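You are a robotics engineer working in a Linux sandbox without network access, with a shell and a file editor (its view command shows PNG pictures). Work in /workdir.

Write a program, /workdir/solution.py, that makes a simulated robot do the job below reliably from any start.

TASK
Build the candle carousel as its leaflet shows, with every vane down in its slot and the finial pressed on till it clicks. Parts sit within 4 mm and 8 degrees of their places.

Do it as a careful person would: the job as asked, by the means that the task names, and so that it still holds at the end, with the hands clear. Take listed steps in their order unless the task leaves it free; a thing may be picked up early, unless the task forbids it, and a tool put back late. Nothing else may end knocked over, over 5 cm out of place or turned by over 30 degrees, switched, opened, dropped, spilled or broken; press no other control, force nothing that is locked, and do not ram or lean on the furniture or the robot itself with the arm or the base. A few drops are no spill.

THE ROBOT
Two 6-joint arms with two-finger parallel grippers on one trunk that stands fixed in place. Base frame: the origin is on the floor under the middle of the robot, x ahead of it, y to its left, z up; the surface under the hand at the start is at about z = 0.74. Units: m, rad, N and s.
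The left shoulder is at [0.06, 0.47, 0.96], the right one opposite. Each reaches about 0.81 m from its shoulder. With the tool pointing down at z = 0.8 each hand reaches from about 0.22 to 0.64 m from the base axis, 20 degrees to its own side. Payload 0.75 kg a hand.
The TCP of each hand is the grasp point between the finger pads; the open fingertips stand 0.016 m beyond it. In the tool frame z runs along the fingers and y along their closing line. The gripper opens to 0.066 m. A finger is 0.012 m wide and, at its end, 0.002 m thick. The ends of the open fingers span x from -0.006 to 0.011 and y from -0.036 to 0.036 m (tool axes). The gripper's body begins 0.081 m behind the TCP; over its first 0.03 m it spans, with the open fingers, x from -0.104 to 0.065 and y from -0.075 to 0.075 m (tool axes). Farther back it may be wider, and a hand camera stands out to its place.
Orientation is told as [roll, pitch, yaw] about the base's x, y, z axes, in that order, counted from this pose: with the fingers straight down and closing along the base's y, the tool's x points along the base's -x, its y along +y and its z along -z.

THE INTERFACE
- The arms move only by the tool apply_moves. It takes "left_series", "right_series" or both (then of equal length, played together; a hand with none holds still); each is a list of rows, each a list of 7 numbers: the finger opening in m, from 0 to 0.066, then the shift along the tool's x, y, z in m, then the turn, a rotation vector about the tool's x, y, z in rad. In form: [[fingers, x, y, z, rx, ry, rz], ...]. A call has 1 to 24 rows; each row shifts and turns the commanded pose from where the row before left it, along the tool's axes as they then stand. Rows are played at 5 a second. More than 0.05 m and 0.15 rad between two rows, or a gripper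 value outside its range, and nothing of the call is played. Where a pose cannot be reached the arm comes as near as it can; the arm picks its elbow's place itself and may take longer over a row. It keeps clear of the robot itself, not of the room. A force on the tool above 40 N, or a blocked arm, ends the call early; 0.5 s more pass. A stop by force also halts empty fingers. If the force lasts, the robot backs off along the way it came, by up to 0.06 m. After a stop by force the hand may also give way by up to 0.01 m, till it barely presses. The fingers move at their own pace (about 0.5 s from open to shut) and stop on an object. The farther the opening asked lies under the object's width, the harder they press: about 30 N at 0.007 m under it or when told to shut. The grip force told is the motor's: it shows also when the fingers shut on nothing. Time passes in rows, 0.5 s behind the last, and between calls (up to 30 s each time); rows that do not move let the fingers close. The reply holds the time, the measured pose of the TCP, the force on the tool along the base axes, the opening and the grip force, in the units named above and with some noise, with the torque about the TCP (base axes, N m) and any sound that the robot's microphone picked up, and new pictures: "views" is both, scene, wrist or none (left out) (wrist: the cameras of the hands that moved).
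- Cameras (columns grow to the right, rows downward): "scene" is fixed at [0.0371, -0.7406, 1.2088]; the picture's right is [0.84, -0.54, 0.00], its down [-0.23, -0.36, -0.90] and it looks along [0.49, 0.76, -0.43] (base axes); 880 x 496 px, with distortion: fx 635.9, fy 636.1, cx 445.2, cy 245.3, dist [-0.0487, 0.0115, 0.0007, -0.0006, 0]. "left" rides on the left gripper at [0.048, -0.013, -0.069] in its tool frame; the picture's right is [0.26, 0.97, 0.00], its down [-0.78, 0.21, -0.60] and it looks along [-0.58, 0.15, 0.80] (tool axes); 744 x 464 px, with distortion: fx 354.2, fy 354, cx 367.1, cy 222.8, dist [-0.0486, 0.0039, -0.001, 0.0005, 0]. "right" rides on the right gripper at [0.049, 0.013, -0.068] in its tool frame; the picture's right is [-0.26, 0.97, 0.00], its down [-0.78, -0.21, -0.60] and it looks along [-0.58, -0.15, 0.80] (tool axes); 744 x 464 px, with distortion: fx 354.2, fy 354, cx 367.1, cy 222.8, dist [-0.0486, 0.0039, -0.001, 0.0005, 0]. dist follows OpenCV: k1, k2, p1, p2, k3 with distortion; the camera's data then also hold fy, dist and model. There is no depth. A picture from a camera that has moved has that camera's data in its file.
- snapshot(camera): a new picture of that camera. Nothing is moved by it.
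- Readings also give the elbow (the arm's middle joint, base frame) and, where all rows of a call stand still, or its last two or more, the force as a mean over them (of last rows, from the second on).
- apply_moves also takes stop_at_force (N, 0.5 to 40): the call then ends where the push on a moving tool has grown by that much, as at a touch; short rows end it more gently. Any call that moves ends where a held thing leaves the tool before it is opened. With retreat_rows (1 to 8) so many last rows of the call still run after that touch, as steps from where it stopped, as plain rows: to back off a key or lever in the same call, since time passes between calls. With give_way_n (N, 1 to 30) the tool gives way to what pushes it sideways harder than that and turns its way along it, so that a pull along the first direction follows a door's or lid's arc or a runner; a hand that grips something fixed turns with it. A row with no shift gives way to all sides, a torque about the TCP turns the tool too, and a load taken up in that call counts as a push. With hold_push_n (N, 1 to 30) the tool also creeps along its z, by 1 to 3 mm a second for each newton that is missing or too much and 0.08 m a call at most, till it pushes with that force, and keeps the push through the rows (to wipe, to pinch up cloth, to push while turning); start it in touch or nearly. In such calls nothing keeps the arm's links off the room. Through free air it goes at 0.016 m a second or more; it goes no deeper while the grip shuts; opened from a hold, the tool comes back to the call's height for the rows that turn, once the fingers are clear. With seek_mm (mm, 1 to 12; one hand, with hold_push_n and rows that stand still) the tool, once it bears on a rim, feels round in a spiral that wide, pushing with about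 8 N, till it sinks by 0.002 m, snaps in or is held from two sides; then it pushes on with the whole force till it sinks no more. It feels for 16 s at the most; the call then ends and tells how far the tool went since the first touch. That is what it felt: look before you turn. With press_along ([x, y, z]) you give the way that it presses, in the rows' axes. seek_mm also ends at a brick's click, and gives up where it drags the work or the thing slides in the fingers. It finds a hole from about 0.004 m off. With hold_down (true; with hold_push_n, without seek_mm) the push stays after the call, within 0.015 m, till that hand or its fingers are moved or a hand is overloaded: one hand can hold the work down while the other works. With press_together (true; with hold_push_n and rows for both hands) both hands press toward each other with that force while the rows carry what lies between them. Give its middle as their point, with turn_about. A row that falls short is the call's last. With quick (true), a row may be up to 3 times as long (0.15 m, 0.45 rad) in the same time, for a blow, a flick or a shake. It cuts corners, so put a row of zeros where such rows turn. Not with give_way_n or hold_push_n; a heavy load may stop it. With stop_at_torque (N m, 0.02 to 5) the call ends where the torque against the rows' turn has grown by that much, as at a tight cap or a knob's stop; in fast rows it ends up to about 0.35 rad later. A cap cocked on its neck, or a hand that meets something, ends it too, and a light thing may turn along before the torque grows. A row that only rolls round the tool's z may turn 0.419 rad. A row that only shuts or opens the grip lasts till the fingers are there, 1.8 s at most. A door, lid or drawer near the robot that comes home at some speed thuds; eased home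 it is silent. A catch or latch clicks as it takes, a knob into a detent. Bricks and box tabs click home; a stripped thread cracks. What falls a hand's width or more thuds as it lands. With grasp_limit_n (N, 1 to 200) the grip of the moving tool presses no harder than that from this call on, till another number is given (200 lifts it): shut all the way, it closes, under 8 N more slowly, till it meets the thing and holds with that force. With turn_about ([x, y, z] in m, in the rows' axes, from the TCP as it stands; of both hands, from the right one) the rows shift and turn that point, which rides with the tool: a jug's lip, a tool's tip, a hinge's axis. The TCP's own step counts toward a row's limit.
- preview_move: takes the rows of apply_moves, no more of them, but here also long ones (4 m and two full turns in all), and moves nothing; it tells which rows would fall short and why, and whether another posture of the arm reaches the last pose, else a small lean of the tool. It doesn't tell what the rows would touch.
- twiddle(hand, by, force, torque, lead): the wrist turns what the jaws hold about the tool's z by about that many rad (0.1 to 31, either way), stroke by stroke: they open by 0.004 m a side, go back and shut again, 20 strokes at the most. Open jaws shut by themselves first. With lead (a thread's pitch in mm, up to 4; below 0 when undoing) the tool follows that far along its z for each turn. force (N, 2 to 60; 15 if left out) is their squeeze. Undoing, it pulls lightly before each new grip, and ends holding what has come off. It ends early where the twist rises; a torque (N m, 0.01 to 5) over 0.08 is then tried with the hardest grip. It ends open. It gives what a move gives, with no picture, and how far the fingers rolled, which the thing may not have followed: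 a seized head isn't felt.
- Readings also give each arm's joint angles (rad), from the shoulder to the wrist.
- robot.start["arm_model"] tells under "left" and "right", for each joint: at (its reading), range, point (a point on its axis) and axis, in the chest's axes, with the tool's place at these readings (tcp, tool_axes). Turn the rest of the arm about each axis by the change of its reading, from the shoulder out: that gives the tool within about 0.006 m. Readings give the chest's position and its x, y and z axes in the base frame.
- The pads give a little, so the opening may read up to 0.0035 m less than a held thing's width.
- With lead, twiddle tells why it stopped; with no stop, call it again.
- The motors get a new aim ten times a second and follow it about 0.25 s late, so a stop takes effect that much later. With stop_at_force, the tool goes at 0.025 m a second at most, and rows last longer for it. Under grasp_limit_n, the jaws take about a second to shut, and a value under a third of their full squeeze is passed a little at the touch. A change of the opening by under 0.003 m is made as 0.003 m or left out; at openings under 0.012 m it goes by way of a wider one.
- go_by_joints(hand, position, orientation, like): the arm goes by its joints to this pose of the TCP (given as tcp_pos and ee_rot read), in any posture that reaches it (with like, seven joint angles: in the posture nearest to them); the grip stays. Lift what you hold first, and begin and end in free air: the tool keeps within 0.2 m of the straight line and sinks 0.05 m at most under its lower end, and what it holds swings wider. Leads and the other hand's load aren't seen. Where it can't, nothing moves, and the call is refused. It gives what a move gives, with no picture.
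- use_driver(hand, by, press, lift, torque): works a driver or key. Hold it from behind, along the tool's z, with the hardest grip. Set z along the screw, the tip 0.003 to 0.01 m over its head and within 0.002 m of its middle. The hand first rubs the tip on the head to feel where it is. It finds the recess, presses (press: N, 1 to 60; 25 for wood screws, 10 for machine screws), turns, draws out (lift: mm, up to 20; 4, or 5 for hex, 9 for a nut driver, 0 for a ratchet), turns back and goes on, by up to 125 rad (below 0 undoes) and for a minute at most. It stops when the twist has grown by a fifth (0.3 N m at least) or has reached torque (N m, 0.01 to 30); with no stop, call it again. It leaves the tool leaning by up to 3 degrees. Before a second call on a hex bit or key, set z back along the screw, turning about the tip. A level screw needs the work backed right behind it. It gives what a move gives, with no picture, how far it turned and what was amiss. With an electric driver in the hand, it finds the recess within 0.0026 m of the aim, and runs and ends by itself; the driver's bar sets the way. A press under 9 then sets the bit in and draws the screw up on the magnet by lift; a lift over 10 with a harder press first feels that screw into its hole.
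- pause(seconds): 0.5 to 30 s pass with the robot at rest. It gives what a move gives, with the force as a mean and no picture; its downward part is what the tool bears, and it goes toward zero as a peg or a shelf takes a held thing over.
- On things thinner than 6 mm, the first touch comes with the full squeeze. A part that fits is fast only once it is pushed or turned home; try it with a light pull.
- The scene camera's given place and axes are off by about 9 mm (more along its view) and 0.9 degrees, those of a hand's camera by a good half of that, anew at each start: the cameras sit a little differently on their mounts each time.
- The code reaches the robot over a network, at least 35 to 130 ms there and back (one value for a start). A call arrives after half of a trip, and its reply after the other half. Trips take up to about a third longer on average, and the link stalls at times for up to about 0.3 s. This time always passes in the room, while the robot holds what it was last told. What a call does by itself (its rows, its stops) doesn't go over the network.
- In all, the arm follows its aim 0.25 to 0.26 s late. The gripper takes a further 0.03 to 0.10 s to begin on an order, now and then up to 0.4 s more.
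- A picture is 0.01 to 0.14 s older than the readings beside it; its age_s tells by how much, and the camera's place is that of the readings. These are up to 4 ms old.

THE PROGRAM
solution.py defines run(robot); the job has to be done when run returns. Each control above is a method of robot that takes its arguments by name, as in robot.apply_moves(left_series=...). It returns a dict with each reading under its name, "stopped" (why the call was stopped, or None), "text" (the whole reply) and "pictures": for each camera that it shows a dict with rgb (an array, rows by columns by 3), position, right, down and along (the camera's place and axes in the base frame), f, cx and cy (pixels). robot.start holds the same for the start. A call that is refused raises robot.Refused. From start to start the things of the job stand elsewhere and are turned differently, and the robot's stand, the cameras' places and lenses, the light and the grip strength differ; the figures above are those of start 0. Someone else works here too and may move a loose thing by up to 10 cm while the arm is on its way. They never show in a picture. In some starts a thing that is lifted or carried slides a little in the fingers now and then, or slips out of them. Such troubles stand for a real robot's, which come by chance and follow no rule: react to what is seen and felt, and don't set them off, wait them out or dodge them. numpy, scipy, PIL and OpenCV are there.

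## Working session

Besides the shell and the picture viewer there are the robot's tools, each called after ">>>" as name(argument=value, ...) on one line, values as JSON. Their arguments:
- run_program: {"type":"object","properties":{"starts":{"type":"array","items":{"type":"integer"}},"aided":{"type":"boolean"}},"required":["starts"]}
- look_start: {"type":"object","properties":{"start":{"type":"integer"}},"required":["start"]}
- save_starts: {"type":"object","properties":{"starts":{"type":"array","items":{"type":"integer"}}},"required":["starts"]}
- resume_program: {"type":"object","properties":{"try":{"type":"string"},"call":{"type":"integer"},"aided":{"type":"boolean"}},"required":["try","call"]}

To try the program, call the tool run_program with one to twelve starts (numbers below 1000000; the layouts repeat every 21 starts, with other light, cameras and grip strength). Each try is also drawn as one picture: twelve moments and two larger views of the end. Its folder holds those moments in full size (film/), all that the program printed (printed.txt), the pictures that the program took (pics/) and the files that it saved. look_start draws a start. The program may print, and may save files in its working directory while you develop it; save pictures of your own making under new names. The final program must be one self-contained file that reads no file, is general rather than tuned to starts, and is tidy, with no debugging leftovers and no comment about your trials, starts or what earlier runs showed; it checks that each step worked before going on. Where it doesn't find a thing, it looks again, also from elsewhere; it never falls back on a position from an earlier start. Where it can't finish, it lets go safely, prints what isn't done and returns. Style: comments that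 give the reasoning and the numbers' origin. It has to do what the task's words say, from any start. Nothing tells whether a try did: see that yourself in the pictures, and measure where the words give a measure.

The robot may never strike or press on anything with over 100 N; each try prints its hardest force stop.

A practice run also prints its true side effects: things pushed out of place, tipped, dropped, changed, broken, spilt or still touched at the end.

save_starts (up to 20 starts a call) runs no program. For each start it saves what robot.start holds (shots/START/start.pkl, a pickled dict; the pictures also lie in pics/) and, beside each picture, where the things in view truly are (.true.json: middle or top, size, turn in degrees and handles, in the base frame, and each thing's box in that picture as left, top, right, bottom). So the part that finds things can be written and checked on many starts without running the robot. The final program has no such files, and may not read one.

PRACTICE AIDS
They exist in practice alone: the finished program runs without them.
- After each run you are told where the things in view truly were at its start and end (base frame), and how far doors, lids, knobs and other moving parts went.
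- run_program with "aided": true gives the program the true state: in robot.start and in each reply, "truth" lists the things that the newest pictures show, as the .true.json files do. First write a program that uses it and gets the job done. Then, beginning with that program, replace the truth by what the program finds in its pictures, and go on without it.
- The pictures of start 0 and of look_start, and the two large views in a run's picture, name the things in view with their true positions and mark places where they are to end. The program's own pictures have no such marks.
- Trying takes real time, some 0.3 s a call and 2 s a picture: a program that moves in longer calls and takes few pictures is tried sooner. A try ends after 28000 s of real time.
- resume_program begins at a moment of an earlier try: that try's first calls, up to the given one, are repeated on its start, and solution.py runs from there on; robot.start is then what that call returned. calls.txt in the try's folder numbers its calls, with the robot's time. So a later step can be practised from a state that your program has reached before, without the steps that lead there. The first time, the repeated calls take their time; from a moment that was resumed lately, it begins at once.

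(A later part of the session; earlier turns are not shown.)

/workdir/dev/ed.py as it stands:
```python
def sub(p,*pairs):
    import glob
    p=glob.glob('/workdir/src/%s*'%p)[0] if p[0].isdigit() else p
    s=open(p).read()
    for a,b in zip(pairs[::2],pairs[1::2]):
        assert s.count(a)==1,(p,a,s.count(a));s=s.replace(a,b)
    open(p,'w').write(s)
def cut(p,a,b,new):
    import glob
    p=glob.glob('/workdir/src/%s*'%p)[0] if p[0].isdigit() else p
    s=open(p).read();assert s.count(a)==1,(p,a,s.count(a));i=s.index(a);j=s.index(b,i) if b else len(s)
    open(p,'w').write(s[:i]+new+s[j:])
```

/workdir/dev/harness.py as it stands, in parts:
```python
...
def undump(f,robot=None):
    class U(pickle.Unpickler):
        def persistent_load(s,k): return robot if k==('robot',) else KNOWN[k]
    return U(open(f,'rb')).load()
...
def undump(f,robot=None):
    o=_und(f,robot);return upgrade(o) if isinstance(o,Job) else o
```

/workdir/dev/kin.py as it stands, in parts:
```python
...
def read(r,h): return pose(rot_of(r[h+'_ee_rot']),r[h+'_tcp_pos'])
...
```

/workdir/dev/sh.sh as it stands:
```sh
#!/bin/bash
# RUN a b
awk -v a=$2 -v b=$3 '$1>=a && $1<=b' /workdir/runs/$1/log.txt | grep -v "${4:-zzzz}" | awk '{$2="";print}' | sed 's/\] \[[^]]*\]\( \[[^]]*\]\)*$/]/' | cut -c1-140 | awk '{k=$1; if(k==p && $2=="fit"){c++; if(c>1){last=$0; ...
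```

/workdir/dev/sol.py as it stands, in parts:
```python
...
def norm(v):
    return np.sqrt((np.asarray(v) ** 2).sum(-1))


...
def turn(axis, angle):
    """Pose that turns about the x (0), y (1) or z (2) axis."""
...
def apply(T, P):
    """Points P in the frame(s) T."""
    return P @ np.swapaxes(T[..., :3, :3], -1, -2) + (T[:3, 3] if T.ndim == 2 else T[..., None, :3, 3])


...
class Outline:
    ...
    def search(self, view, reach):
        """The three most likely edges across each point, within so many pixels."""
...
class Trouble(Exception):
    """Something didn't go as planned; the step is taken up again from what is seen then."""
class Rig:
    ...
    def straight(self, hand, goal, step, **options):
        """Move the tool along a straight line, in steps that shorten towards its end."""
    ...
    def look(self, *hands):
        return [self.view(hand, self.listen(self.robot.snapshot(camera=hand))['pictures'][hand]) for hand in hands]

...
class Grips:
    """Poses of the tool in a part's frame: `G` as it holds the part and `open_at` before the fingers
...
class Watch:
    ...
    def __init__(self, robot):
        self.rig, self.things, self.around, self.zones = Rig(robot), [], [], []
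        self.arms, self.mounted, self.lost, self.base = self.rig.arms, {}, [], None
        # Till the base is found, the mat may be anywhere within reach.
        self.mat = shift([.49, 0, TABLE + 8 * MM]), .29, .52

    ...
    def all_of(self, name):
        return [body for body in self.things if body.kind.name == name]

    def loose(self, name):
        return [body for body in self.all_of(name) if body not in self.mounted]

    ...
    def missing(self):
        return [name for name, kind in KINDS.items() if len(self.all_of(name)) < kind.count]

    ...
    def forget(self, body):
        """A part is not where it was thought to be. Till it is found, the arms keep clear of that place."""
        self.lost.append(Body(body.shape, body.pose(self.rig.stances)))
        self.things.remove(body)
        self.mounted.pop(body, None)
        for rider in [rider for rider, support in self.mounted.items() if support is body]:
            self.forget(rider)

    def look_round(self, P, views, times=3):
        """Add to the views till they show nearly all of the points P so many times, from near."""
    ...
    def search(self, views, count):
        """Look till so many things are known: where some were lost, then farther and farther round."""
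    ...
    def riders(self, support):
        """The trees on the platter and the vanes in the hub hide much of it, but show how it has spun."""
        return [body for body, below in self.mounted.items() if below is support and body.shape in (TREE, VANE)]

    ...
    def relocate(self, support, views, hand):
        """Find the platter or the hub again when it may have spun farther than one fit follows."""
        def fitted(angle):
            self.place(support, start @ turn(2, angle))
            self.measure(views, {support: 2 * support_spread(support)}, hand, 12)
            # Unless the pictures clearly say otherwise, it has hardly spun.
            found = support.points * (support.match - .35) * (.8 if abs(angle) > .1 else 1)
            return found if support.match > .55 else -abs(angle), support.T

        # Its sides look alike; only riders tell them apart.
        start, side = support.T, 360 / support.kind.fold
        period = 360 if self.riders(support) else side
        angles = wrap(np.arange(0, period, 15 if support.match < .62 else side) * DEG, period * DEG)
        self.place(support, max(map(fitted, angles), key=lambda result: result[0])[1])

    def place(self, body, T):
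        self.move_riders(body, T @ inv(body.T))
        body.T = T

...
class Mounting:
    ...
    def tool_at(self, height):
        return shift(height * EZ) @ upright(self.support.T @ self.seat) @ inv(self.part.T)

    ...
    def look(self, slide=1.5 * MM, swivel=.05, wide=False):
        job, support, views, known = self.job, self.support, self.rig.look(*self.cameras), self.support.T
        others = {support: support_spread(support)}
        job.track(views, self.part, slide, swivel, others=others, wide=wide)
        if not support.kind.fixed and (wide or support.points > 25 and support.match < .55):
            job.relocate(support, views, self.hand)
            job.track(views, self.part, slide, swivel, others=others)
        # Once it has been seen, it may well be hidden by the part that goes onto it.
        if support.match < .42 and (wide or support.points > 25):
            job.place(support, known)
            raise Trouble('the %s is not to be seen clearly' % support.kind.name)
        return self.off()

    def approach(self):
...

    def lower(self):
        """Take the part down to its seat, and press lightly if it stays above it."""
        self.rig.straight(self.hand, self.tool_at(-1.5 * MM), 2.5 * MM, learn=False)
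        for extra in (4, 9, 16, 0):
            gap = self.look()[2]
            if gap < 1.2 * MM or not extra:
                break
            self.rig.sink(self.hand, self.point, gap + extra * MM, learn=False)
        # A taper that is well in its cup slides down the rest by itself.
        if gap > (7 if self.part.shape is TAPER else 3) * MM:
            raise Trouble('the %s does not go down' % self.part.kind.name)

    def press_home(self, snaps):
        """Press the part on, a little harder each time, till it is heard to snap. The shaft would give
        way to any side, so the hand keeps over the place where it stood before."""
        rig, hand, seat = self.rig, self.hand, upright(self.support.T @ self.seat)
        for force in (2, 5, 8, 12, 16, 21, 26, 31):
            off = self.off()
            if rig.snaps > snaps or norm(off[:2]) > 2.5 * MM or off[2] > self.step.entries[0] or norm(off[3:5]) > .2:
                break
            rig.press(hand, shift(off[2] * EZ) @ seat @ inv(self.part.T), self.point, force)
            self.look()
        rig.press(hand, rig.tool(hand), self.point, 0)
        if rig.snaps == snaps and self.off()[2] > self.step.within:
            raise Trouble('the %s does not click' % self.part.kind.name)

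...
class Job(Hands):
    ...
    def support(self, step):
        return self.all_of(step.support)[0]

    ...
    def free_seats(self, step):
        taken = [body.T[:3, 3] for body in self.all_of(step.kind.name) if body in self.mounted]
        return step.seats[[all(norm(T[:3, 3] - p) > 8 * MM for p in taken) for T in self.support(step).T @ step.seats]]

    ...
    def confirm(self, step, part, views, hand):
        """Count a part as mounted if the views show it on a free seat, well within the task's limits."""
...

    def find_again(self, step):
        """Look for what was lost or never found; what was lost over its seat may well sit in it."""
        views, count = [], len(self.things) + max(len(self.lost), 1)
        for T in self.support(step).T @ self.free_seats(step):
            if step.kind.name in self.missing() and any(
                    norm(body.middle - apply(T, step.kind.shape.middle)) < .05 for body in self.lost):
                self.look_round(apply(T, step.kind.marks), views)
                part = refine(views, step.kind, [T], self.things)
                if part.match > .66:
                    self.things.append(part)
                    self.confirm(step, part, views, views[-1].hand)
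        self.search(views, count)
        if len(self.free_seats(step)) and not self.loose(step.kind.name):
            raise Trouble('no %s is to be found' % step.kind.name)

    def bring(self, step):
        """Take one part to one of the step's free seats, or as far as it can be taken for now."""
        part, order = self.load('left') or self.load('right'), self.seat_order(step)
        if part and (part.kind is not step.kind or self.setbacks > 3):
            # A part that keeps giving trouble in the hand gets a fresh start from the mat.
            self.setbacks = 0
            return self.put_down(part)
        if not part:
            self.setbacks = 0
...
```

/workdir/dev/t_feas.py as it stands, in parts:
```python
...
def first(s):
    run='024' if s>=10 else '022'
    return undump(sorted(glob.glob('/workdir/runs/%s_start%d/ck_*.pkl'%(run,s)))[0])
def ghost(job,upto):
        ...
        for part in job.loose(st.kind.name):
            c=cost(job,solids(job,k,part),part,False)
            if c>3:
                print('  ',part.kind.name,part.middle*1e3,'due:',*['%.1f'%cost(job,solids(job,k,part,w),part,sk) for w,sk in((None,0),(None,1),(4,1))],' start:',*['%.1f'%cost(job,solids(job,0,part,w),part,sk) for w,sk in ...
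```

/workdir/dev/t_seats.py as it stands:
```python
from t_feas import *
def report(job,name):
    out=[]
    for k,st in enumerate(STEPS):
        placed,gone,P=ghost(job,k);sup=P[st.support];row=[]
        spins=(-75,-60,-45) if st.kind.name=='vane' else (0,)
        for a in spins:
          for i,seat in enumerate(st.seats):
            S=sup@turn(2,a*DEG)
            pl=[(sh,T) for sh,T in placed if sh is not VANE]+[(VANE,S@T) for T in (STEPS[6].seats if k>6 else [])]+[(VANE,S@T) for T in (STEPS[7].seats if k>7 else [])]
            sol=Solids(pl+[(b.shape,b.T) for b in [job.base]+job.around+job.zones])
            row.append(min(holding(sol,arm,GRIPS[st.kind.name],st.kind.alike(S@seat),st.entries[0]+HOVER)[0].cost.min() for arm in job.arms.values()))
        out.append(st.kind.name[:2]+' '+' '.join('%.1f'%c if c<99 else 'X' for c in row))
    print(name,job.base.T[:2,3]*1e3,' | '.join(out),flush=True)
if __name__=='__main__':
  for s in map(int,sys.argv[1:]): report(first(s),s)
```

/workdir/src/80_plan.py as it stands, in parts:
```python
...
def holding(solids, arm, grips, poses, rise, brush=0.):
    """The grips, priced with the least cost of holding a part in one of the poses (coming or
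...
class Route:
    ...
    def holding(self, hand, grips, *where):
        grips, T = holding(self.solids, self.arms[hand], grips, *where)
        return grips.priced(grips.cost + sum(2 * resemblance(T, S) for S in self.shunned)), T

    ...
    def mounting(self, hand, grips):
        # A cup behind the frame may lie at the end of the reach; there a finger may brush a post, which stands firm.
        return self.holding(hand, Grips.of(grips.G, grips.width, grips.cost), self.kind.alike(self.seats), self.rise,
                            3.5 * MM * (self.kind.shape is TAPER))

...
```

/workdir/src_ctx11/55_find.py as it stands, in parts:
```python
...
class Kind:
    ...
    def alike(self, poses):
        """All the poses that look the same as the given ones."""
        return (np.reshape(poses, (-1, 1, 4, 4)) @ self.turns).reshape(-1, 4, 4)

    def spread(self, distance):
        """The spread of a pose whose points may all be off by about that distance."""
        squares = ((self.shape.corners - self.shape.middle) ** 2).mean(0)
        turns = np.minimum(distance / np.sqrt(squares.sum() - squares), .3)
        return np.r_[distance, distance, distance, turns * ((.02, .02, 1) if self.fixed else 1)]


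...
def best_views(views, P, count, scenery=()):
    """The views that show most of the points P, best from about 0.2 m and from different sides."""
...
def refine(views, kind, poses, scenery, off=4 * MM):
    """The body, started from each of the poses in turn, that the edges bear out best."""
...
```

```bash
cd /workdir; ls runs | tr '\n' ' '; python - <<'E'
import re
s=open('/workdir/dev/t_feas.py').read()
s=s.replace("""    run='024' if s>=10 else '022'
    return undump(sorted(glob.glob('/workdir/runs/%s_start%d/ck_*.pkl'%(run,s)))[0])""","""    d=sorted(x for x in glob.glob('/workdir/runs/02[2-9]_start*')+glob.glob('/workdir/runs/0[3-9]*_start*') if int(x.split('start')[1])%21==s%21 and glob.glob(x+'/ck_00[0-9][0-9].pkl'))[-1]
    return undump(sorted(glob.glob(d+'/ck_*.pkl'))[0])""")
s=s.replace("part,False)","part,0)").replace("((None,0),(None,1),(4,1))","((None,0),(None,35),(4,35),(None,75))")
open('/workdir/dev/t_feas.py','w').write(s)
E
timeout 550 ./py dev/t_seats.py 1 2 3 4 5 6 8 10 11 12 20; df -h /workdir | tail -1
```

```text
003_start0 004_start0 004_start1 004_start2 004_start3 005_start2 006_start2 006_start7 006_start9 007_start10 007_start2 008_start0 008_start1 008_start10 008_start11 008_start2 008_start3 008_start4 008_start5 008_start6 008_start7 008_start8 008_start9 009_start1 009_start11 010_start0 010_start1 011_start2 011_start6 012_start2 013_start2 014_start2 015_start2 016_start2 017_start2 018_start2 019_start2 020_start2 021_start2 022_start0 022_start1 022_start2 022_start3 022_start4 022_start5 022_start6 022_start7 022_start8 022_start9 023_start3 024_start10 024_start11 024_start12 024_start13 024_start14 024_start15 024_start16 024_start17 024_start18 024_start19 024_start20 025_start0 025_start13 025_start14 025_start15 025_start16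 025_start17 025_start18 025_start19 025_start5 025_start7 025_start9 026_start22 026_start23 026_start24 026_start25 026_start26 026_start27 026_start29 026_start31 026_start32 026_start33 026_start41 1 [439.4 130. ] pl 0.0 | tr 0.0 0.1 0.0 | po 0.0 0.0 | be 0.5 | ta 0.0 0.0 0.0 0.1 | hu 0.0 | va 0.5 0.5 0.5 0.5 0.5 0.5 0.5 0.5 0.5 | va 0.9 1.0 0.9 0.9 0.9 0.9 0.9 0.9 0.9 | fi 0.2
2 [488.8  30.2] pl 0.0 | tr 0.6 0.1 0.1 | po 0.0 0.0 | be 0.5 | ta 0.1 0.0 0.0 0.1 | hu 0.0 | va 0.8 0.9 0.9 0.8 0.7 0.9 0.8 0.7 0.9 | va 1.5 0.9 0.9 0.9 0.9 0.9 0.9 0.9 0.9 | fi 0.4
3 [488.1  31.9] pl 0.0 | tr 0.6 0.1 0.1 | po 0.0 0.0 | be 0.5 | ta 0.1 0.0 0.0 0.1 | hu 0.0 | va 0.8 0.9 0.9 0.8 0.7 0.9 0.8 0.7 0.9 | va 1.4 0.9 0.9 0.9 0.9 0.9 0.9 0.9 0.9 | fi 0.4
4 [488.2  29.5] pl 0.0 | tr 0.7 0.1 0.1 | po 0.0 0.0 | be 0.4 | ta 0.1 0.0 0.0 0.1 | hu 0.0 | va 0.8 0.9 0.9 0.8 0.7 0.9 0.8 0.7 0.9 | va 1.5 0.9 0.9 0.9 0.9 0.9 0.9 0.9 0.9 | fi 0.4
5 [433.3  77.6] pl 0.0 | tr 0.1 0.1 0.0 | po 0.0 0.0 | be 0.4 | ta 0.0 0.0 0.0 0.1 | hu 0.0 | va 0.5 0.5 0.5 0.5 0.5 0.5 0.5 0.5 0.5 | va 0.9 0.9 0.9 0.9 0.9 0.9 0.9 0.9 0.9 | fi 0.2
6 [437.2  84.9] pl 0.0 | tr 0.1 0.1 0.0 | po 0.0 0.0 | be 0.5 | ta 0.0 0.0 0.0 0.1 | hu 0.0 | va 0.5 0.5 0.5 0.5 0.5 0.5 0.5 0.5 0.5 | va 0.9 0.9 0.9 0.9 0.9 0.9 0.9 0.9 0.9 | fi 0.2
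8 [487.7  34.1] pl 0.0 | tr 0.5 0.1 0.1 | po 0.0 0.0 | be 0.5 | ta 0.1 0.0 0.0 0.1 | hu 0.0 | va 0.7 0.9 0.9 0.8 0.7 0.9 0.8 0.7 0.9 | va 1.4 0.9 0.9 0.9 0.9 0.9 0.9 0.9 0.9 | fi 0.4
10 [441.4  81.1] pl 0.0 | tr 0.2 0.1 0.0 | po 0.0 0.0 | be 0.5 | ta 0.0 0.0 0.0 0.1 | hu 0.0 | va 0.5 0.5 0.5 0.5 0.5 0.5 0.5 0.5 0.6 | va 0.9 0.9 0.9 0.9 0.9 0.9 0.9 0.9 0.9 | fi 0.2
11 [436.7 -72. ] pl 0.0 | tr 0.2 0.1 0.1 | po 0.0 0.0 | be 0.4 | ta 0.1 0.0 0.0 0.0 | hu 0.0 | va 0.6 0.5 0.5 0.6 0.6 0.5 0.6 0.6 0.5 | va 1.6 0.9 0.9 0.9 0.9 0.9 0.9 0.9 0.9 | fi 0.2
12 [480.6 130.1] pl 0.0 | tr 0.3 0.1 0.0 | po 0.0 0.0 | be 0.5 | ta 0.1 0.0 0.0 0.4 | hu 0.0 | va 0.5 0.5 0.5 0.5 0.5 0.5 0.5 0.5 0.5 | va 0.9 1.0 0.9 0.9 0.9 0.9 0.9 0.9 1.0 | fi 0.2
20 [492.9 -19.9] pl 0.0 | tr 0.9 0.1 0.1 | po 0.0 0.0 | be 0.4 | ta 0.1 0.0 0.0 0.1 | hu 0.0 | va 0.8 0.8 0.7 0.8 0.9 0.7 0.9 0.9 0.7 | va 2.2 0.9 0.9 1.0 0.9 0.9 0.9 0.9 0.9 | fi 0.4
/dev/vda        252G   17G   65G  21% /
```

```bash
cd /workdir; grep -h "mounted vane" runs/026_*/log.txt | sed 's/.*mounted vane *\[//; s/\]//' | awk '{printf "%s/%s/%s/%s(%s) ", $1,$3,$4,$5,$7} END{print ""}' | fold -w 200; dev/sh.sh 026_start29 1160 1290 "settle\|fingers" | cut -c1-150 | head -60
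```

```text
0.3/0.7/-1.1/3.1(0.84) 0.4/0.4/-0.4/2.9(0.81) 1.8/1.3/1.6/2.3(0.90) 0.4/0.7/-0.5/3.2(0.90) 0.5/1.4/-2.3/2.8(0.65) 0.7/1.4/1.7/4.5(0.81) 0.4/0.6/0.3/3.1(0.78) 0.3/0.6/-0.2/3.(0.86) 0.5/0.7/-1.2/3.3(0.8
9) 0.5/0.5/2.6/2.1(0.73) -0.5/1.2/-1.2/3.2(0.83) 0.8/0.5/-0./2.5(0.74) 0.5/0.3/-0.4/3.3(0.79) 0.6/0.2/0.4/2.9(0.96) 0.5/0.4/3.3/2.2(0.77) -0./0.3/-0.3/3.7(0.91) -0.4/-1./-0.4/2.6(0.75) 0.4/0.9/-2.7/2.
7(0.77) 0.4/0.7/1.3/2.9(0.90) 0.3/0.5/-0.4/3.3(0.89) 0.7/1./2.5/2.5(0.70) 0.5/0.6/-0.2/3.5(0.77) 0.8/0.9/-1.6/0.9(0.64) 0.6/0.4/0.4/2.6(0.90) 0.4/0.6/0.8/3.2(0.90) 0.4/0.5/-2.2/3.3(0.93) 0.5/0.5/-0.7/
3.(0.89) 0.4/0.9/-0.7/3.3(0.88) 1.2/0.7/4.5/1.4(0.60) 0.2/0.7/-1./3.2(0.79) -0.1/1.6/-1.1/3.2(0.74) 0.3/0.9/-4.4/2.3(0.83) 2.5/5.7/2.8/1.5(0.23) 0.4/0.9/-2.2/2.9(0.86) 0.3/0.6/0.2/3.(0.84) 0.4/0.7/0.4
/2.6(0.77) 0.5/0.8/2.8/2.4(0.68) 1.2/0.2/-0.6/1.4(0.34) 0.1/0.5/3.2/3.4(0.80) -0.9/0./1.8/1.(0.74) 0.2/0.9/-3./3.(0.72) 0.3/0.5/-0.3/2.9(0.88) 0.2/-1.3/-1.8/1.(0.79) 0.6/0.5/2.2/2.3(0.70) -1.1/2./3.4/
2.8(0.79) 2.3/2.1/3.7/2.7(0.80) 0.2/0.5/0.5/3.2(0.77) 0.7/0.5/0.4/3.3(0.86) 0.3/0.6/-0.7/3.2(0.84) 0.2/1.1/-2.4/2.9(0.76) 0./0.6/0.1/2.9(0.78) 0.3/0.7/-1.5/3.(0.86) 0.3/0.8/-0.3/3.1(0.89) 0.2/0.3/-0./
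3.1(0.87) 0.3/2.5/-0.1/0.7(0.56) 0.4/0.4/1.4/2.8(0.91) 0.8/0.7/-0.1/3.(0.75) 0.4/0.5/-0./3.(0.81) 
1167  fit l 2 vane 0.72/197 d0.7 hub 0.72/758 d1.3 rel [-17.6 -1.7 45. -1. -1.3 179.8]
1167  fit l 2 hub 0.72/760 [-0. 0. 0. 0. 0. -0.1]
  ..1167  fit l 2 vane 0.73/196 d0.0 hub 0.72/762 d0.0 rel [-17.6 -1.7 45. -1. -1.2 179.8]
1177  fit l 2 vane 0.63/176 d0.3 hub 0.77/751 d0.2 rel [ -17.3 -0.5 37.8 1. 1.8 -180. ]
1178  sink 8.7 [ 0.1 0.6 -9.1] F [ 0.3 -3. -2. ]
1180  fit l 2 vane 0.53/126 d1.4 hub 0.77/723 d0.7 rel [ -17.6 0. 28.1 -3.6 3.9 -179.2]
1181  straight l [0.9 0.8 0.8] F [ 4. -5.7 -1.1] o 1.4
1183  fit l 2 vane 0.58/89 d1.2 hub 0.81/657 d1.2 rel [-16.9 -0.4 22.4 -0.8 -4.2 179.8]
1185  straight l [-0.2 0.4 -0.8] F [-0.2 1.7 -2. ] o 13.4
1187  fit l 2 hub 0.78/690 [ 0.6 -0. -0.1 -1.2 -0.9 -0.1]
1187  fit l 2 vane 0.29/156 d1.0 hub 0.72/668 d0.4 rel [ -18.4 0.1 21.8 0.2 -1.3 -179.3]
  ..1187  fit l 2 vane 0.34/162 d0.4 hub 0.79/667 d0.5 rel [ -18.2 0.3 22.2 2.1 0.9 -179.1]
1187  NOT mounted vane [ 1.2 -0.3 0.2 -0.6 1.4 0.9] 0.34
1187  forget vane [436. 62.7 939.6]
1187  TROUBLE the vane does not sit in its place ['bring', 'run']
1195  fit l 3 hub 0.84/846 [-1. -0.8 -0.3 -0.2 -0.4 0.3]
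1195  fit l 3 vane 0.71/330 d1.1 hub 0.74/850 d0.9 rel [ -17.1 -0.8 22.3 5.8 -6. -179.1]
  ..1195  fit l 3 vane 0.80/331 d0.1 hub 0.71/860 d0.3 rel [ -17.1 -0.6 22.5 5.3 -5. -179.6]
1195  mounted vane [0.1 0.6 0.5 3.2 3.4 0.3] 0.80
1195  pick vane left [382.5 382.5 751. ] up [ 0.2 -1. -0. ] w 2.2 cost 3.3 tilt 14 skew 17 at [ 70. -10.6 6.3]
1199  fit l 1 vane 0.93/159 [-0.4 0.3 -0.5 0.4 -0.1 0.2]
1199  fit l 1 vane 0.92/158 [-0. 0.1 0. -0. 0. -0. ]
1201  fit l 2 vane 0.93/342 [-0. -0.3 -0. -0. 0.1 -0.2]
1201  fit l 1 vane 0.93/184 [ 0. -0. -0. 0. 0. 0.]
  ..1201  fit l 2 racks 0.96/266 [ 0.2 -0.8 -0. 0. -0. 0.2]
1204  straight l [-0.4 1.1 0. ] F [-3.4 2.1 -3. ] o 21.5
1207  straight l [ 1.3 -0.6 -0.3] F [ 7. -1.4 -1.9] o 1.4
1208  fit l 1 vane 1.00/30 [ 0.5 2.2 0.9 0.6 0.6 -1.8]
1208  put down vane left
1211  straight l [-0.3 0.2 -0.3] F [ 9.3 -5.5 0.4] o 1.4
1211  forget vane [580.8 319.8 757. ]
1213  straight l [-2.4 -0.3 -4.1] F [-0.6 -1.7 -2.4] o 13.4
1213  TROUBLE the vane could not be taken to its place in that grip ['bring']
1232  detect 8 vane 0.94 [540.8 325.6 751.2] up 0.15 missing []
1232  pick vane left [540.8 325.6 751.2] up [ 0.1 -1. 0.2] w 2.2 cost 1.9 tilt 52 skew 0 at [ 69.5 -10.5 6.3]
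1236  fit l 1 vane 1.00/6 [-0.3 0. -0.2 -6.3 0.4 -0.1]
1236  fit l 1 vane 1.00/6 [ 0. -0. -0. -0.2 0. -0.1]
1238  fit l 2 vane 0.75/77 [-1.1 -1.6 0.2 4.6 -0.7 1.6]
1238  fit l 1 vane 0.75/71 [-0. -0. -0. 0.1 -0.1 0.1]
1239  straight l [ 0.3 -0.7 0.2] F [ 4.4 -2.6 -1.5] o 13.4
1244  straight l [ 0.2 -0.2 -0.5] F [ 3.2 -2.7 -2.4] o 1.4
1245  fit l 1 vane 0.80/56 [ 0.5 2.8 0.5 0.5 0.4 -2.8]
1245  handover left [ 411.4 -166.8 872.8] w 6.2 at [ 4.1 0. 11.7]
1251  fit r 2 vane 0.93/226 [ 1.3 -0.8 -0.5 -0.5 -1.1 1.4]
1256  fit r 3 vane 0.87/322 [-0.6 -0. 0.3 0.2 0.2 0.2]
1258  straight r [-1.4 -0.1 -0.6] F [-2.6 -0.9 -1.1] o 20.7
1266  straight r [-1.7 0.2 -0.3] F [-4.6 -0.6 -0.7] o 20.4
1266  handover left [377.3 -79.7 925.5] w 2.2 at [32.9 0.3 12.1]
1274  fit r 2 vane 0.87/213 [ 0.8 -0.8 -0.4 -0.1 -0.4 0.6]
1279  fit r 3 vane 0.79/307 [ 0.1 -0.3 -0.3 -0.1 -0.1 -0. ]
1280  straight r [ 0.1 -0.1 -1.2] F [ 9.6 4.5 -5.7] o 19.2
1286  straight l [-0.5 -0.6 0.3] F [0.7 1.3 0. ] o 13.4
1288  fit r 2 vane 0.70/143 [ 0.9 -0.5 -0.3 -1.1 -1. -0.5]
1288  mount vane right [ 8.5 -14.7 22. ] tilt 79
```

```bash
cd /workdir; dev/sh.sh 026_start33 1140 1260 "settle\|fingers" | cut -c1-150 | head -45; dev/sh.sh 026_start22 865 960 "settle\|fingers" | cut -c1-150 | head -60
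```

```text
1143  fit l 3 vane 0.83/358 [-0. 0. 0. -0.2 0. -0.1]
1147  straight l [-0.5 -0.9 2. ] F [ 2.2 -7.8 -1.9] o 18.7
1151  straight r [-1.1 0.1 -0.3] F [-3.3 -1. -1.4] o 15.8
1153  fit l 2 vane 0.81/160 [-0.7 0.2 0.2 1.5 0.1 0.5]
1153  mount vane left [-17. 0. 22.] tilt 68
1161  fit l 2 vane 0.67/159 d0.6 hub 0.78/623 d3.5 rel [ -14.7 -2.7 46.1 3. -1.1 -180. ]
1161  fit l 2 hub 0.78/629 [-0.1 -0.1 0. -0. 0. -0.1]
  ..1161  fit l 2 vane 0.67/161 d0.1 hub 0.78/623 d0.0 rel [-14.7 -2.7 46.1 -3. 1.1 180. ]
1162  straight l [ 0.7 0.7 -0.9] F [ 1.2 -4.2 -1.6] o 1.4
1165  fit l 2 vane 0.61/149 d0.3 hub 0.81/510 d0.4 rel [-17.7 -0. 38. -2.4 1.2 179.6]
1168  fit l 2 vane 0.61/150 d0.1 hub 0.80/513 d0.1 rel [-17.9 0.2 38.9 -3. 2.3 180. ]
1169  sink 9.8 [ 0.2 0.5 -8.8] F [ 0. 2.8 -2. ]
1171  fit l 2 vane 0.71/131 d0.3 hub 0.85/461 d0.2 rel [-17.5 0.4 30.2 -2. 1.7 179.9]
1172  straight l [0.1 0.3 0.9] F [ 0. 2.1 -1.3] o 1.4
1174  fit l 2 vane 0.67/112 d0.5 hub 0.87/455 d1.1 rel [ -16.7 -0. 22.4 0.8 -0.4 -179.3]
1176  straight l [ 0.9 -0.3 1.1] F [ 1.5 -4.3 -0.2] o 13.3
1178  fit l 2 hub 0.88/547 [ 1. 0.6 -0.1 0. -1.6 0.9]
1178  fit l 2 vane 0.51/182 d1.4 hub 0.83/576 d0.1 rel [ -18.2 0.6 22.5 -0.1 0.7 -178. ]
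  ..1178  fit l 2 vane 0.56/189 d0.4 hub 0.76/589 d0.2 rel [ -17.3 -0.4 24.5 1.1 0.2 -178.5]
1178  NOT mounted vane [ 0.3 0.4 2.5 -0.1 0.7 1.5] 0.56
1178  forget vane [426.8 154.2 946.8]
1178  TROUBLE the vane does not sit in its place ['bring', 'run']
1189  fit l 4 hub 0.85/1201 [ 0.3 0.2 0.1 -0.2 -0.1 -0.1]
1189  fit l 4 vane 0.91/333 d0.5 hub 0.86/1197 d0.3 rel [-17.4 -0.4 22.4 -4.4 2. 179.7]
  ..1189  fit l 4 vane 0.91/332 d0.1 hub 0.86/1193 d0.0 rel [-17.4 -0.5 22.4 -4.4 2.3 179.6]
1189  mounted vane [ 0.4 0.5 0.4 1.4 2.8 -0.3] 0.91
1189  pick finial left [609.8 360.2 760.9] up [ 0.1 -1. 0.1] w 18.2 cost 1.1 tilt 19 skew 0 at [ 2.3 0. 31. ]
1195  fit l 1 finial 0.91/107 [ 2.2 0.7 -0.5 3.6 -0.1 0. ]
1195  fit l 1 finial 0.90/108 [-0. -0. -0.1 -0.9 0.1 0. ]
1197  fit l 2 finial 0.82/224 [-1.7 0.1 0. 0.4 -0.2 -0. ]
1197  fit l 1 finial 0.76/119 [-0. 0. -0.2 -0.8 0.1 -0. ]
1200  straight l [ 0.7 -1. -1.5] F [15.2 -0.9 -2.8] o 26.3
1207  straight l [1.6 0.9 2. ] F [-9.3 0.7 -0.9] o 16.6
1208  fit l 1 finial 0.78/89 [-0.3 0.7 -1. -0.5 -0.3 -0. ]
1208  mount finial left [ 0. 0. 22.] tilt 69
1214  fit l 2 finial 0.82/189 d1.2 hub 0.79/923 d1.0 rel [ 0.1 1.8 45.3 -0.1 0.3 -177. ]
1214  fit l 2 hub 0.81/920 [-0. 0.3 0.5 0.2 0.2 -0. ]
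  ..1214  fit l 2 finial 0.81/189 d0.0 hub 0.80/921 d0.6 rel [ 0.1 1.9 45.2 -0.1 0.4 -177. ]
1215  straight l [ 0.1 0.8 -1. ] F [-10.8 2.1 -2.6] o 16.6
1219  fit l 2 finial 0.81/180 d0.2 hub 0.82/861 d0.1 rel [ -0.1 0.2 34.6 -1.5 -1.2 -176.6]
1220  sink 10.6 [ 0. -0. -10.5] F [ 0. 0. -1.6]
1222  fit l 2 finial 0.72/153 d0.2 hub 0.82/912 d0.5 rel [ -0.1 -0.2 23.7 -2. -0.8 -176.6]
1223  press 2 F [11.9 -2.7 8.8] [ 1.9 -1.2 -1.4] snaps 0
1225  fit l 2 finial 0.69/151 d0.1 hub 0.79/914 d1.3 rel [ 0.4 -0.4 22.9 2.1 -1.2 -176.8]
1226  ! apply_moves None ['heard: snap']
866  fit l 2 vane 0.97/86 d0.1 hub 0.91/203 d0.5 rel [ -8. -14.8 40. -1.1 2.8 -119.3]
867  sink 10.9 [-0.5 0.1 -7.6] F [-1.3 0.7 1.2]
869  fit l 2 vane 0.96/84 d1.0 hub 0.92/198 d1.0 rel [ -7.9 -15.4 34.1 -3. 2.6 -118.6]
870  sink -6.0 [0.9 0.1 6.6] F [1. 0.5 0.3]
875  fit l 2 vane 0.96/88 d0.9 hub 0.93/197 d1.1 rel [ -8.1 -14.5 38.3 -1.9 2.3 -118.1]
885  fit l 2 vane 0.96/89 d0.1 hub 0.93/204 d0.1 rel [ -8.5 -15.1 38.7 -1.9 2.3 -118.2]
886  sink 9.6 [-0.7 -0.1 -6.8] F [-1. 0.6 -1.5]
888  fit l 2 vane 0.93/83 d1.0 hub 0.92/202 d0.4 rel [ -8.1 -14.2 34.1 -3.7 1.2 -117.3]
889  sink -6.0 [0.8 0.4 6. ] F [0. 0.2 0.5]
890  straight l [ 1.2 -0. 0.5] F [ 3. -1.1 -3.2] o 1.2
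890  TROUBLE the vane does not go on ['bring', 'run', 'enter']
890  mount vane left [ -8.5 -14.7 22. ] tilt 110
897  fit l 2 vane 0.85/133 d1.7 hub 0.93/388 d2.5 rel [ -6.5 -15.6 45.2 0.6 -3.6 -118.8]
897  fit l 2 hub 0.93/389 [ 1.3 -0.2 -2.4 0.4 -0.4 0.1]
  ..897  fit l 2 vane 0.86/139 d0.2 hub 0.93/392 d2.5 rel [ -6.5 -15.5 45.5 0.1 -3.1 -118.9]
898  straight l [-0.8 -0.9 -0.8] F [-0.6 0.3 -2.7] o 1.2
908  fit l 2 vane 0.82/136 d0.7 hub 0.94/377 d0.4 rel [ -7.4 -14.1 40.7 0.3 1.2 -120.4]
913  fit l 2 vane 0.77/133 d0.1 hub 0.94/384 d0.5 rel [ -8.7 -14.7 39. 0.1 1. -120.7]
914  sink 9.9 [ 0.1 -0.1 -7.6] F [ 4.6 -0.7 -4.3]
916  fit l 2 vane 0.80/133 d0.7 hub 0.94/389 d0.6 rel [ -8. -14.4 32.6 -2.4 0.3 -119.9]
917  straight l [-0.9 -1.1 8.8] F [-3.7 1.5 5. ] o 1.4
919  fit l 2 vane 0.83/128 d1.1 hub 0.90/387 d0.4 rel [ -8.3 -14.1 32.5 -1. -1.7 -118.4]
920  sink 14.5 [-0.8 -0.4 -5.1] F [-2. -0.4 4. ]
922  fit l 2 vane 0.51/128 d2.0 hub 0.90/391 d1.6 rel [ -9.1 -14.8 25.6 -3. -4.8 -115.5]
922  fit l 2 vane 0.70/147 d1.2 hub 0.91/384 d3.7 rel [ -7.7 -12. 34.7 3.9 -3.6 -115.1]
  ..922  fit l 2 vane 0.82/129 d0.6 hub 0.91/387 d3.2 rel [ -8.6 -14.2 31.2 3.3 0.1 -115.9]
923  sink 18.2 [ 0.1 0.1 -7.7] F [-0.2 0.5 2.8]
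925  fit l 2 vane 0.41/143 d1.0 hub 0.90/391 d1.2 rel [ -8.5 -14.2 22.8 4.8 -1.5 -114.2]
925  fit l 2 vane 0.57/149 d1.2 hub 0.90/388 d1.0 rel [ -8.1 -14.3 30.4 12.2 5.2 -114.6]
  ..925  fit l 2 vane 0.85/167 d2.5 hub 0.91/378 d5.7 rel [ -11.7 -14. 35.3 6.8 21.9 -113. ]
927  sink 29.3 [ -0.7 -0. -11.2] F [-1.1 0.5 10.2]
929  fit l 2 vane 0.49/162 d3.5 hub 0.90/387 d1.0 rel [ -12.6 -13.6 27.3 5.7 29.3 -111. ]
929  fit l 2 vane 0.76/166 d2.0 hub 0.89/388 d3.5 rel [ -11.5 -15.6 35.9 15. 29.7 -110.7]
930  straight l [1.6 0.3 8.9] F [-1.3 -0.2 1.9] o 1.4
930  TROUBLE the vane does not go down ['bring', 'run', 'lower']
930  handover left [392.7 -43.7 889.2] w 6.2 at [ 4.1 0. 11.7]
941  fit r 2 vane 0.24/221 [-0.6 -3.3 -1.9 -1.7 -1.7 2.6]
941  fit r 2 vane 0.36/204 [ 1.5 0.8 -1. 2. -1.4 -0.5]
  ..941  fit r 2 vane 0.37/193 [ 1.6 0.7 0.8 2.3 0.6 -0.8]
941  TROUBLE the vane does not lie in the hand as expected ['bring', 'hand_over', 'track']
941  put down vane left
945  straight l [ 1.2 -2.3 10.7] F [-7.9 13.9 1.1] o 1.2
945  forget vane [ 412.2 -100.9 768. ]
947  straight l [-0.4 0.7 -3.2] F [-2.1 2.4 -3.4] o 13.3
960  detect 6 vane 0.87 [409.8 -74.5 752.5] up -0.01 missing []
960  pick vane left [489.8 263.8 752.8] up [ 0.1 -1. 0.1] w 2.2 cost 3.4 tilt 38 skew 0 at [67.9 -0.9 11.4]
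```

```bash
cd /workdir; cat > dev/lowers.py <<'E'
import sys,glob,re
import numpy as np
for f in sorted(sum([glob.glob('/workdir/runs/%s_start*/log.txt'%r) for r in sys.argv[1:]],[])):
    L=open(f).read().splitlines();i=0
    while i<len(L):
        m=re.search(r' mount (\w+) \w+ \[(.*?)\]',L[i]);i+=1
        if not m: continue
        kind=m.group(1);seat=np.array(m.group(2).split(),float);ev=[];n=L[i-1].split()[0];w=''
        while i<len(L) and not re.search(r'mounted|TROUBLE| mount ',L[i]):
            l=L[i];i+=1
            if 'rel [' in l and ' %s '%kind in l:
                r=np.array(l.split('rel [')[1].split(']')[0].split(),float);e=('g',r[2]-seat[2],np.hypot(r[3],r[4]))
                if ev and ev[-1][0]=='g': ev[-1]=e
                else: ev.append(e)
            elif ' sink ' in l: ev.append(('s',float(l.split()[3])))
            elif ' straight ' in l: ev.append(('L',));w=l.split()[-1] if not w else w
            elif ' fingers ' in l: ev.append(('F',))
        end=L[i] if i<len(L) else ''
        s=' '.join('%.1f/%.0f'%e[1:] if e[0]=='g' else 's%.0f'%e[1] if e[0]=='s' else e[0] for e in ev)
        s=s.split(' F')[0]
        k=re.search(r's\d+ (\S+) L (\S+) s\d.*',s)
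        if k and kind!='finial': print(f.split('/')[-2][2:].replace('_start','/'),n,kind,'w',w,k.group(0),'=>',' '.join(end.split()[2:7])[:40] if 'TROUBLE' in end or 'NOT' in end else 'ok')
E
python dev/lowers.py 025 026 | sort -k3,3 | cut -c1-150
```

```text
5/0 329 beam w 21.0 s10 36.4/1 L 17.7/0 s9 9.1/1 L 0.6/0 => ok
5/13 393 beam w 21.1 s11 35.6/1 L 19.3/0 s10 7.7/1 L -0.1/0 => ok
5/14 301 beam w 21.4 s7 36.8/1 L 20.8/0 s12 8.4/1 L -0.4/0 => ok
5/15 283 beam w 21.4 s12 34.7/1 L 19.7/0 s11 5.0/1 s-15 19.3/0 s10 10.1/0 L -0.4/1 => ok
5/17 296 beam w 21.5 s10 37.5/2 L 18.3/1 s9 11.3/2 L 0.6/1 => ok
5/18 315 beam w 21.2 s10 34.6/1 L 19.5/0 s10 7.9/2 L -0.5/3 => ok
5/19 374 beam w 21.3 s12 31.7/1 L 19.1/1 s10 8.7/1 L -0.5/1 => ok
5/5 327 beam w 21.2 s9 39.2/1 L 19.1/1 s10 12.5/2 s-8 20.6/1 s12 7.2/2 L -0.7/1 => ok
5/7 280 beam w 20.9 s12 39.7/1 L 18.5/0 s10 10.8/1 L -0.5/0 => ok
5/9 511 beam w 20.7 s11 36.0/2 L 18.9/1 s10 9.2/2 L 0.5/2 => ok
6/22 327 beam w 20.7 s11 36.6/2 L 20.7/0 s12 9.2/2 L -0.5/1 => ok
6/23 333 beam w 20.9 s7 31.1/2 L 20.7/1 s12 6.0/1 L -0.4/1 => ok
6/24 303 beam w 20.7 s13 28.9/2 L 20.5/0 s12 14.1/1 s-6 19.0/0 s10 9.2/1 L -0.3/0 => ok
6/25 369 beam w 21.7 s9 39.0/1 L 18.1/1 s9 6.5/1 L -0.2/1 => ok
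6/26 340 beam w 21.5 s10 36.1/1 L 19.9/0 s11 9.8/1 L 0.4/0 => ok
6/27 325 beam w 20.9 s10 33.9/3 L 19.4/1 s10 8.7/2 L -0.1/1 => ok
6/29 373 beam w 21.1 s10 27.8/3 L 18.2/1 s9 1.5/2 L -0.9/1 => ok
6/31 301 beam w 21.4 s11 36.5/2 L 19.7/0 s11 9.8/1 L -0.3/0 => ok
6/32 275 beam w 21.5 s7 36.1/1 L 19.8/0 s11 9.0/2 L 1.4/0 s5 0.5/1 => ok
6/33 346 beam w 21.6 s11 32.2/2 L 18.5/1 s10 13.2/1 s-7 20.7/1 s12 9.8/1 L -0.4/1 => ok
6/41 297 beam w 20.9 s12 34.5/2 L 19.8/1 s11 6.6/3 L 1.1/1 => ok
5/19 123 platter w 4.6 s5 14.7/0 L 2.6/0 s7 0.6/0 => ok
5/5 56 platter w 4.6 s11 15.9/1 L 4.2/1 s8 2.0/1 s11 0.9/2 => ok
5/16 216 post w 13.3 s12 11.3/0 L 2.2/0 s6 0.9/1 => ok
6/22 240 post w 13.4 s12 9.1/1 L 1.3/0 s5 2.0/1 s11 0.7/1 => ok
6/25 332 post w 13.7 s11 8.4/2 L 1.8/1 s6 0.7/0 => ok
6/31 219 post w 13.4 s12 8.1/1 L 1.6/0 s6 0.4/1 => ok
5/0 415 taper w 11.5 s12 7.1/2 L 2.0/0 s6 -0.4/0 => ok
5/17 362 taper w 11.5 s11 6.1/3 L 2.9/1 s7 0.5/1 => ok
5/17 412 taper w 11.5 s12 7.9/1 L 1.8/0 s6 0.3/0 => ok
5/19 586 taper w 11.6 s11 9.2/1 L 1.7/0 s6 1.4/0 s10 1.3/0 s17 1.2/0 => ok
5/5 526 taper w 11.3 s12 8.4/2 L 1.6/3 s6 1.3/2 s10 1.5/3 s18 1.6/3 => ok
5/7 377 taper w 11.5 s12 7.7/1 L 1.2/0 s5 0.0/0 => ok
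6/23 452 taper w 11.3 s10 7.8/2 L 1.4/1 s5 -0.3/1 => ok
6/31 343 taper w 11.4 s11 8.4/1 L 3.3/1 s7 0.1/1 => ok
6/41 401 taper w 11.8 s12 7.1/0 L 1.4/0 s5 0.6/1 => ok
5/5 99 tree w 24.1 s11 6.7/1 L 8.0/3 s12 0.2/2 => ok
5/13 964 vane w 1.4 s10 6.4/4 L 1.2/4 s5 0.5/3 => ok
5/16 839 vane w 1.2 s10 7.5/3 L 1.4/3 s5 0.0/3 => ok
5/17 650 vane w 1.1 s11 7.4/2 L 3.5/3 s8 -0.2/2 => ok
5/19 783 vane w 5.9 s11 8.2/3 L 2.5/4 s6 2.1/3 s11 1.4/4 s17 0.4/3 => ok
6/22 890 vane w 1.2 s10 10.6/2 L 10.5/2 s14 9.2/3 s18 13.3/23 s29 13.9/33 L => TROUBLE the vane does not
6/33 681 vane w 6.1 s10 6.7/3 L 1.3/3 s5 1.0/4 => ok
6/33 828 vane w 6.1 s10 9.9/7 L 1.5/7 s6 1.6/7 s11 1.7/6 s18 1.7/5 => ok
6/33 954 vane w 1.4 s11 7.9/2 L 1.6/0 s6 0.2/1 => ok
6/41 680 vane w 1.1 s10 7.0/1 L 1.3/4 s5 2.5/5 s12 5.7/11 s22 3.6/14 L => TROUBLE the vane does not
```

```bash
cd /workdir; cat > /tmp/e.py <<'E'
from ed import sub,cut
sub('85','''(.8 if abs(angle) > .1 else 1)''','''(.8 - .1 * abs(angle) if abs(angle) > .1 else 1)''')
sub('85','''        # Its sides look alike; only riders tell them apart.
        start, side = support.T, 360 / support.kind.fold
        period = 360 if self.riders(support) else side
''','''        # Its sides look alike; only riders tell them apart, unless these too are evenly spread.
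        start, side = support.T, 360 // support.kind.fold
        spots = apply(inv(start), np.reshape([rider.T[:3, 3] for rider in self.riders(support)], (-1, 3)))
        period = next(angle for angle in range(side, 361, side)
                      if all(norm(spots - spot).min() < 8 * MM for spot in apply(turn(2, angle * DEG), spots)))
''')
sub('85','''self.arms, self.mounted, self.lost, self.base = self.rig.arms, {}, [], None''','''self.arms, self.mounted, self.lost, self.losses, self.base = self.rig.arms, {}, [], [], None''')
sub('85','''        self.things.remove(body)
''','''        self.losses.append((body.kind, self.lost[-1].middle))
        self.things.remove(body)
''')
cut('90','    def find_again','    def bring','''    def find_on_seats(self, step, views):
        """What was lost near the carousel may well sit in its place."""
        for T in self.support(step).T @ self.free_seats(step):
            if step.kind.name in self.missing() and any(
                    kind is step.kind and norm(place - apply(T, kind.shape.middle)) < .12 for kind, place in self.losses):
                self.look_round(apply(T, step.kind.marks), views)
                near = best_views(views, apply(T, step.kind.marks), 4)
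                if near and not self.support(step).kind.fixed:
                    before = self.support(step).T
                    self.relocate(self.support(step), near, near[0].hand)
                    T = self.support(step).T @ inv(before) @ T
                part = refine(views, step.kind, [T], self.things)
                if part.match > .66:
                    self.things.append(part)
                    self.confirm(step, part, near, near[0].hand)

    def find_again(self, step):
        """Look for what was lost or never found."""
        views, count = [], len(self.things) + max(len(self.lost), 1)
        for each in STEPS:
            if any(body in self.mounted for body in self.all_of(each.support)):
                self.find_on_seats(each, views)
        self.search(views, count)
        if len(self.free_seats(step)) and not self.loose(step.kind.name):
            raise Trouble('no %s is to be found' % step.kind.name)

''')
cut('90','    def lower(self)','    def press_home','''    def lower(self):
        """Take the part down to its seat. While it stays above it, it is set straight and pressed a little
        harder; but not if it has caught at the mouth, or if pressing only makes it swivel."""
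        gap = self.step.entries[-1] - 4 * MM
        for extra in (1.5, 5, 10, 16):
            self.rig.straight(self.hand, self.tool_at(-extra * MM), 2.5 * MM, learn=False)
            before, gap = gap, self.look()[2]
            if not 1.5 * MM < gap < before + .5 * MM:
                break
        # A taper that is well in its cup slides down the rest by itself.
        if gap > (7 if self.part.shape is TAPER else 3) * MM:
            # A part that is left jammed askew would lift its support on the way out.
            if norm(self.off()[3:]) < .3:
                self.rig.straight(self.hand, self.tool_at(gap), 2.5 * MM, learn=False)
            raise Trouble('the %s does not go down' % self.part.kind.name)

''')
sub('90','''            job.place(support, known)
            raise''','''            job.place(support, known)
            if support.points > 100 and support.match < .25 and not support.kind.fixed:
                job.forget(support)
            raise''')
sub('80','''        return self.holding(hand, Grips.of(grips.G, grips.width, grips.cost), self.kind.alike(self.seats), self.rise,
                            3.5 * MM * (self.kind.shape is TAPER))''','''        # A part that is held far from its axis swivels between the pads at the least push.
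        costs = grips.cost + .5 * (norm(apply(grips.G, PADS)[:, :2]) / .045) ** 4
        return self.holding(hand, Grips.of(grips.G, grips.width, costs), self.kind.alike(self.seats), self.rise,
                            3.5 * MM * (self.kind.shape is TAPER))''')
E
PYTHONPATH=dev python /tmp/e.py; grep -n "def mounting" -A8 src/80_plan.py; grep -n "def best_views" -A14 src/55_find.py; grep -n "def refine" -A25 src/55_find.py; grep -h " hub 0\.[0-9]*/" runs/026_*/log.txt | sed 's/.* hub \(0\.[0-9]\)[0-9]*\/.*/\1/' | sort | uniq -c
```

```text
91:    def mounting(self, hand, grips):
92-        # A cup behind the frame may lie at the end of the reach; there a finger may brush a post, which stands firm.
93-        # A part that is held far from its axis swivels between the pads at the least push.
94-        costs = grips.cost + .5 * (norm(apply(grips.G, PADS)[:, :2]) / .045) ** 4
95-        return self.holding(hand, Grips.of(grips.G, grips.width, costs), self.kind.alike(self.seats), self.rise,
96-                            3.5 * MM * (self.kind.shape is TAPER))
97-
98-    def ends(self, hand):
99-        """The best grips in which a hand can mount the part."""
164:def best_views(views, P, count, scenery=()):
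165-    """The views that show most of the points P, best from about 0.2 m and from different sides."""
166-    point, rated = P.mean(0), {}
167-    for view in sorted((v for v in views if v.contains(v.project(P), 4).any()), key=lambda v: norm(v.T[:3, 3] - point))[:24]:
168-        eye, far = view.T[:3, 3], norm(view.T[:3, 3] - point) / .2
169-        screens = view.grippers() + [(body.shape, body.pose(view.stances), -3 * MM) for body in scenery]
170-        shown = (view.contains(view.project(P), 4) & unhidden(P, eye, screens)).mean()
171-        if shown > .25:
172-            rated[view] = shown ** 2 * min(far, far ** -1.5)
173-    chosen = []
174-    while rated and len(chosen) < count:
175-        chosen.append(max(rated, key=rated.get))
176-        del rated[chosen[-1]]
177-        for view in rated:
178-            rated[view] *= min(.4 + angle_between(view.T[:3, 3] - point, chosen[-1].T[:3, 3] - point), 1)
182:def refine(views, kind, poses, scenery, off=4 * MM):
183-    """The body, started from each of the poses in turn, that the edges bear out best."""
184-    near = best_views(views, apply(poses[0], kind.marks), 6, scenery)
185-
186-    def settled(T, views=near, reaches=(8, 8, 8)):
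187-        body = Body(kind.shape, T, kind=kind)
188-        for reach in reaches * (len(views) > 1):
189-            before = body.match
190-            fit(views, {body: kind.spread(off * reach / 8)}, scenery, reach)
191-            if body.match < max(.3, before + .04):
192-                break
193-        if apply(body.T, kind.shape.corners)[:, 2].min() < TABLE - 6 * MM:
194-            body.match, body.merit = body.match / 2, body.merit / 2
195-        return body
196-
197-    def best_of(bodies, count=1):
198-        return sorted(bodies, key=lambda body: -body.merit)[:count]
199-
200-    best, = best_of(map(settled, poses[:3]))
201-    for others in (poses, None):
202-        if best.match < .8 and (others or best.match > .4):
203-            rough = [settled(T, near[:3], (20,)) for T in others or best.T @ np.array(kind.likes)]
204-            best, = best_of([best] + [settled(body.T) for body in best_of(rough, 3)])
205-    if kind.name == 'hub':
206-        # Its outline is the same upside down; only the further edges of its slots tell the two apart.
207-        best = max(best, settled(best.T @ kind.likes[-1]), key=lambda body: body.evidence)
     58 0.0
    488 0.1
     82 0.2
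     67 0.3
     61 0.4
     98 0.5
    181 0.6
    314 0.7
    369 0.8
    352 0.9
```

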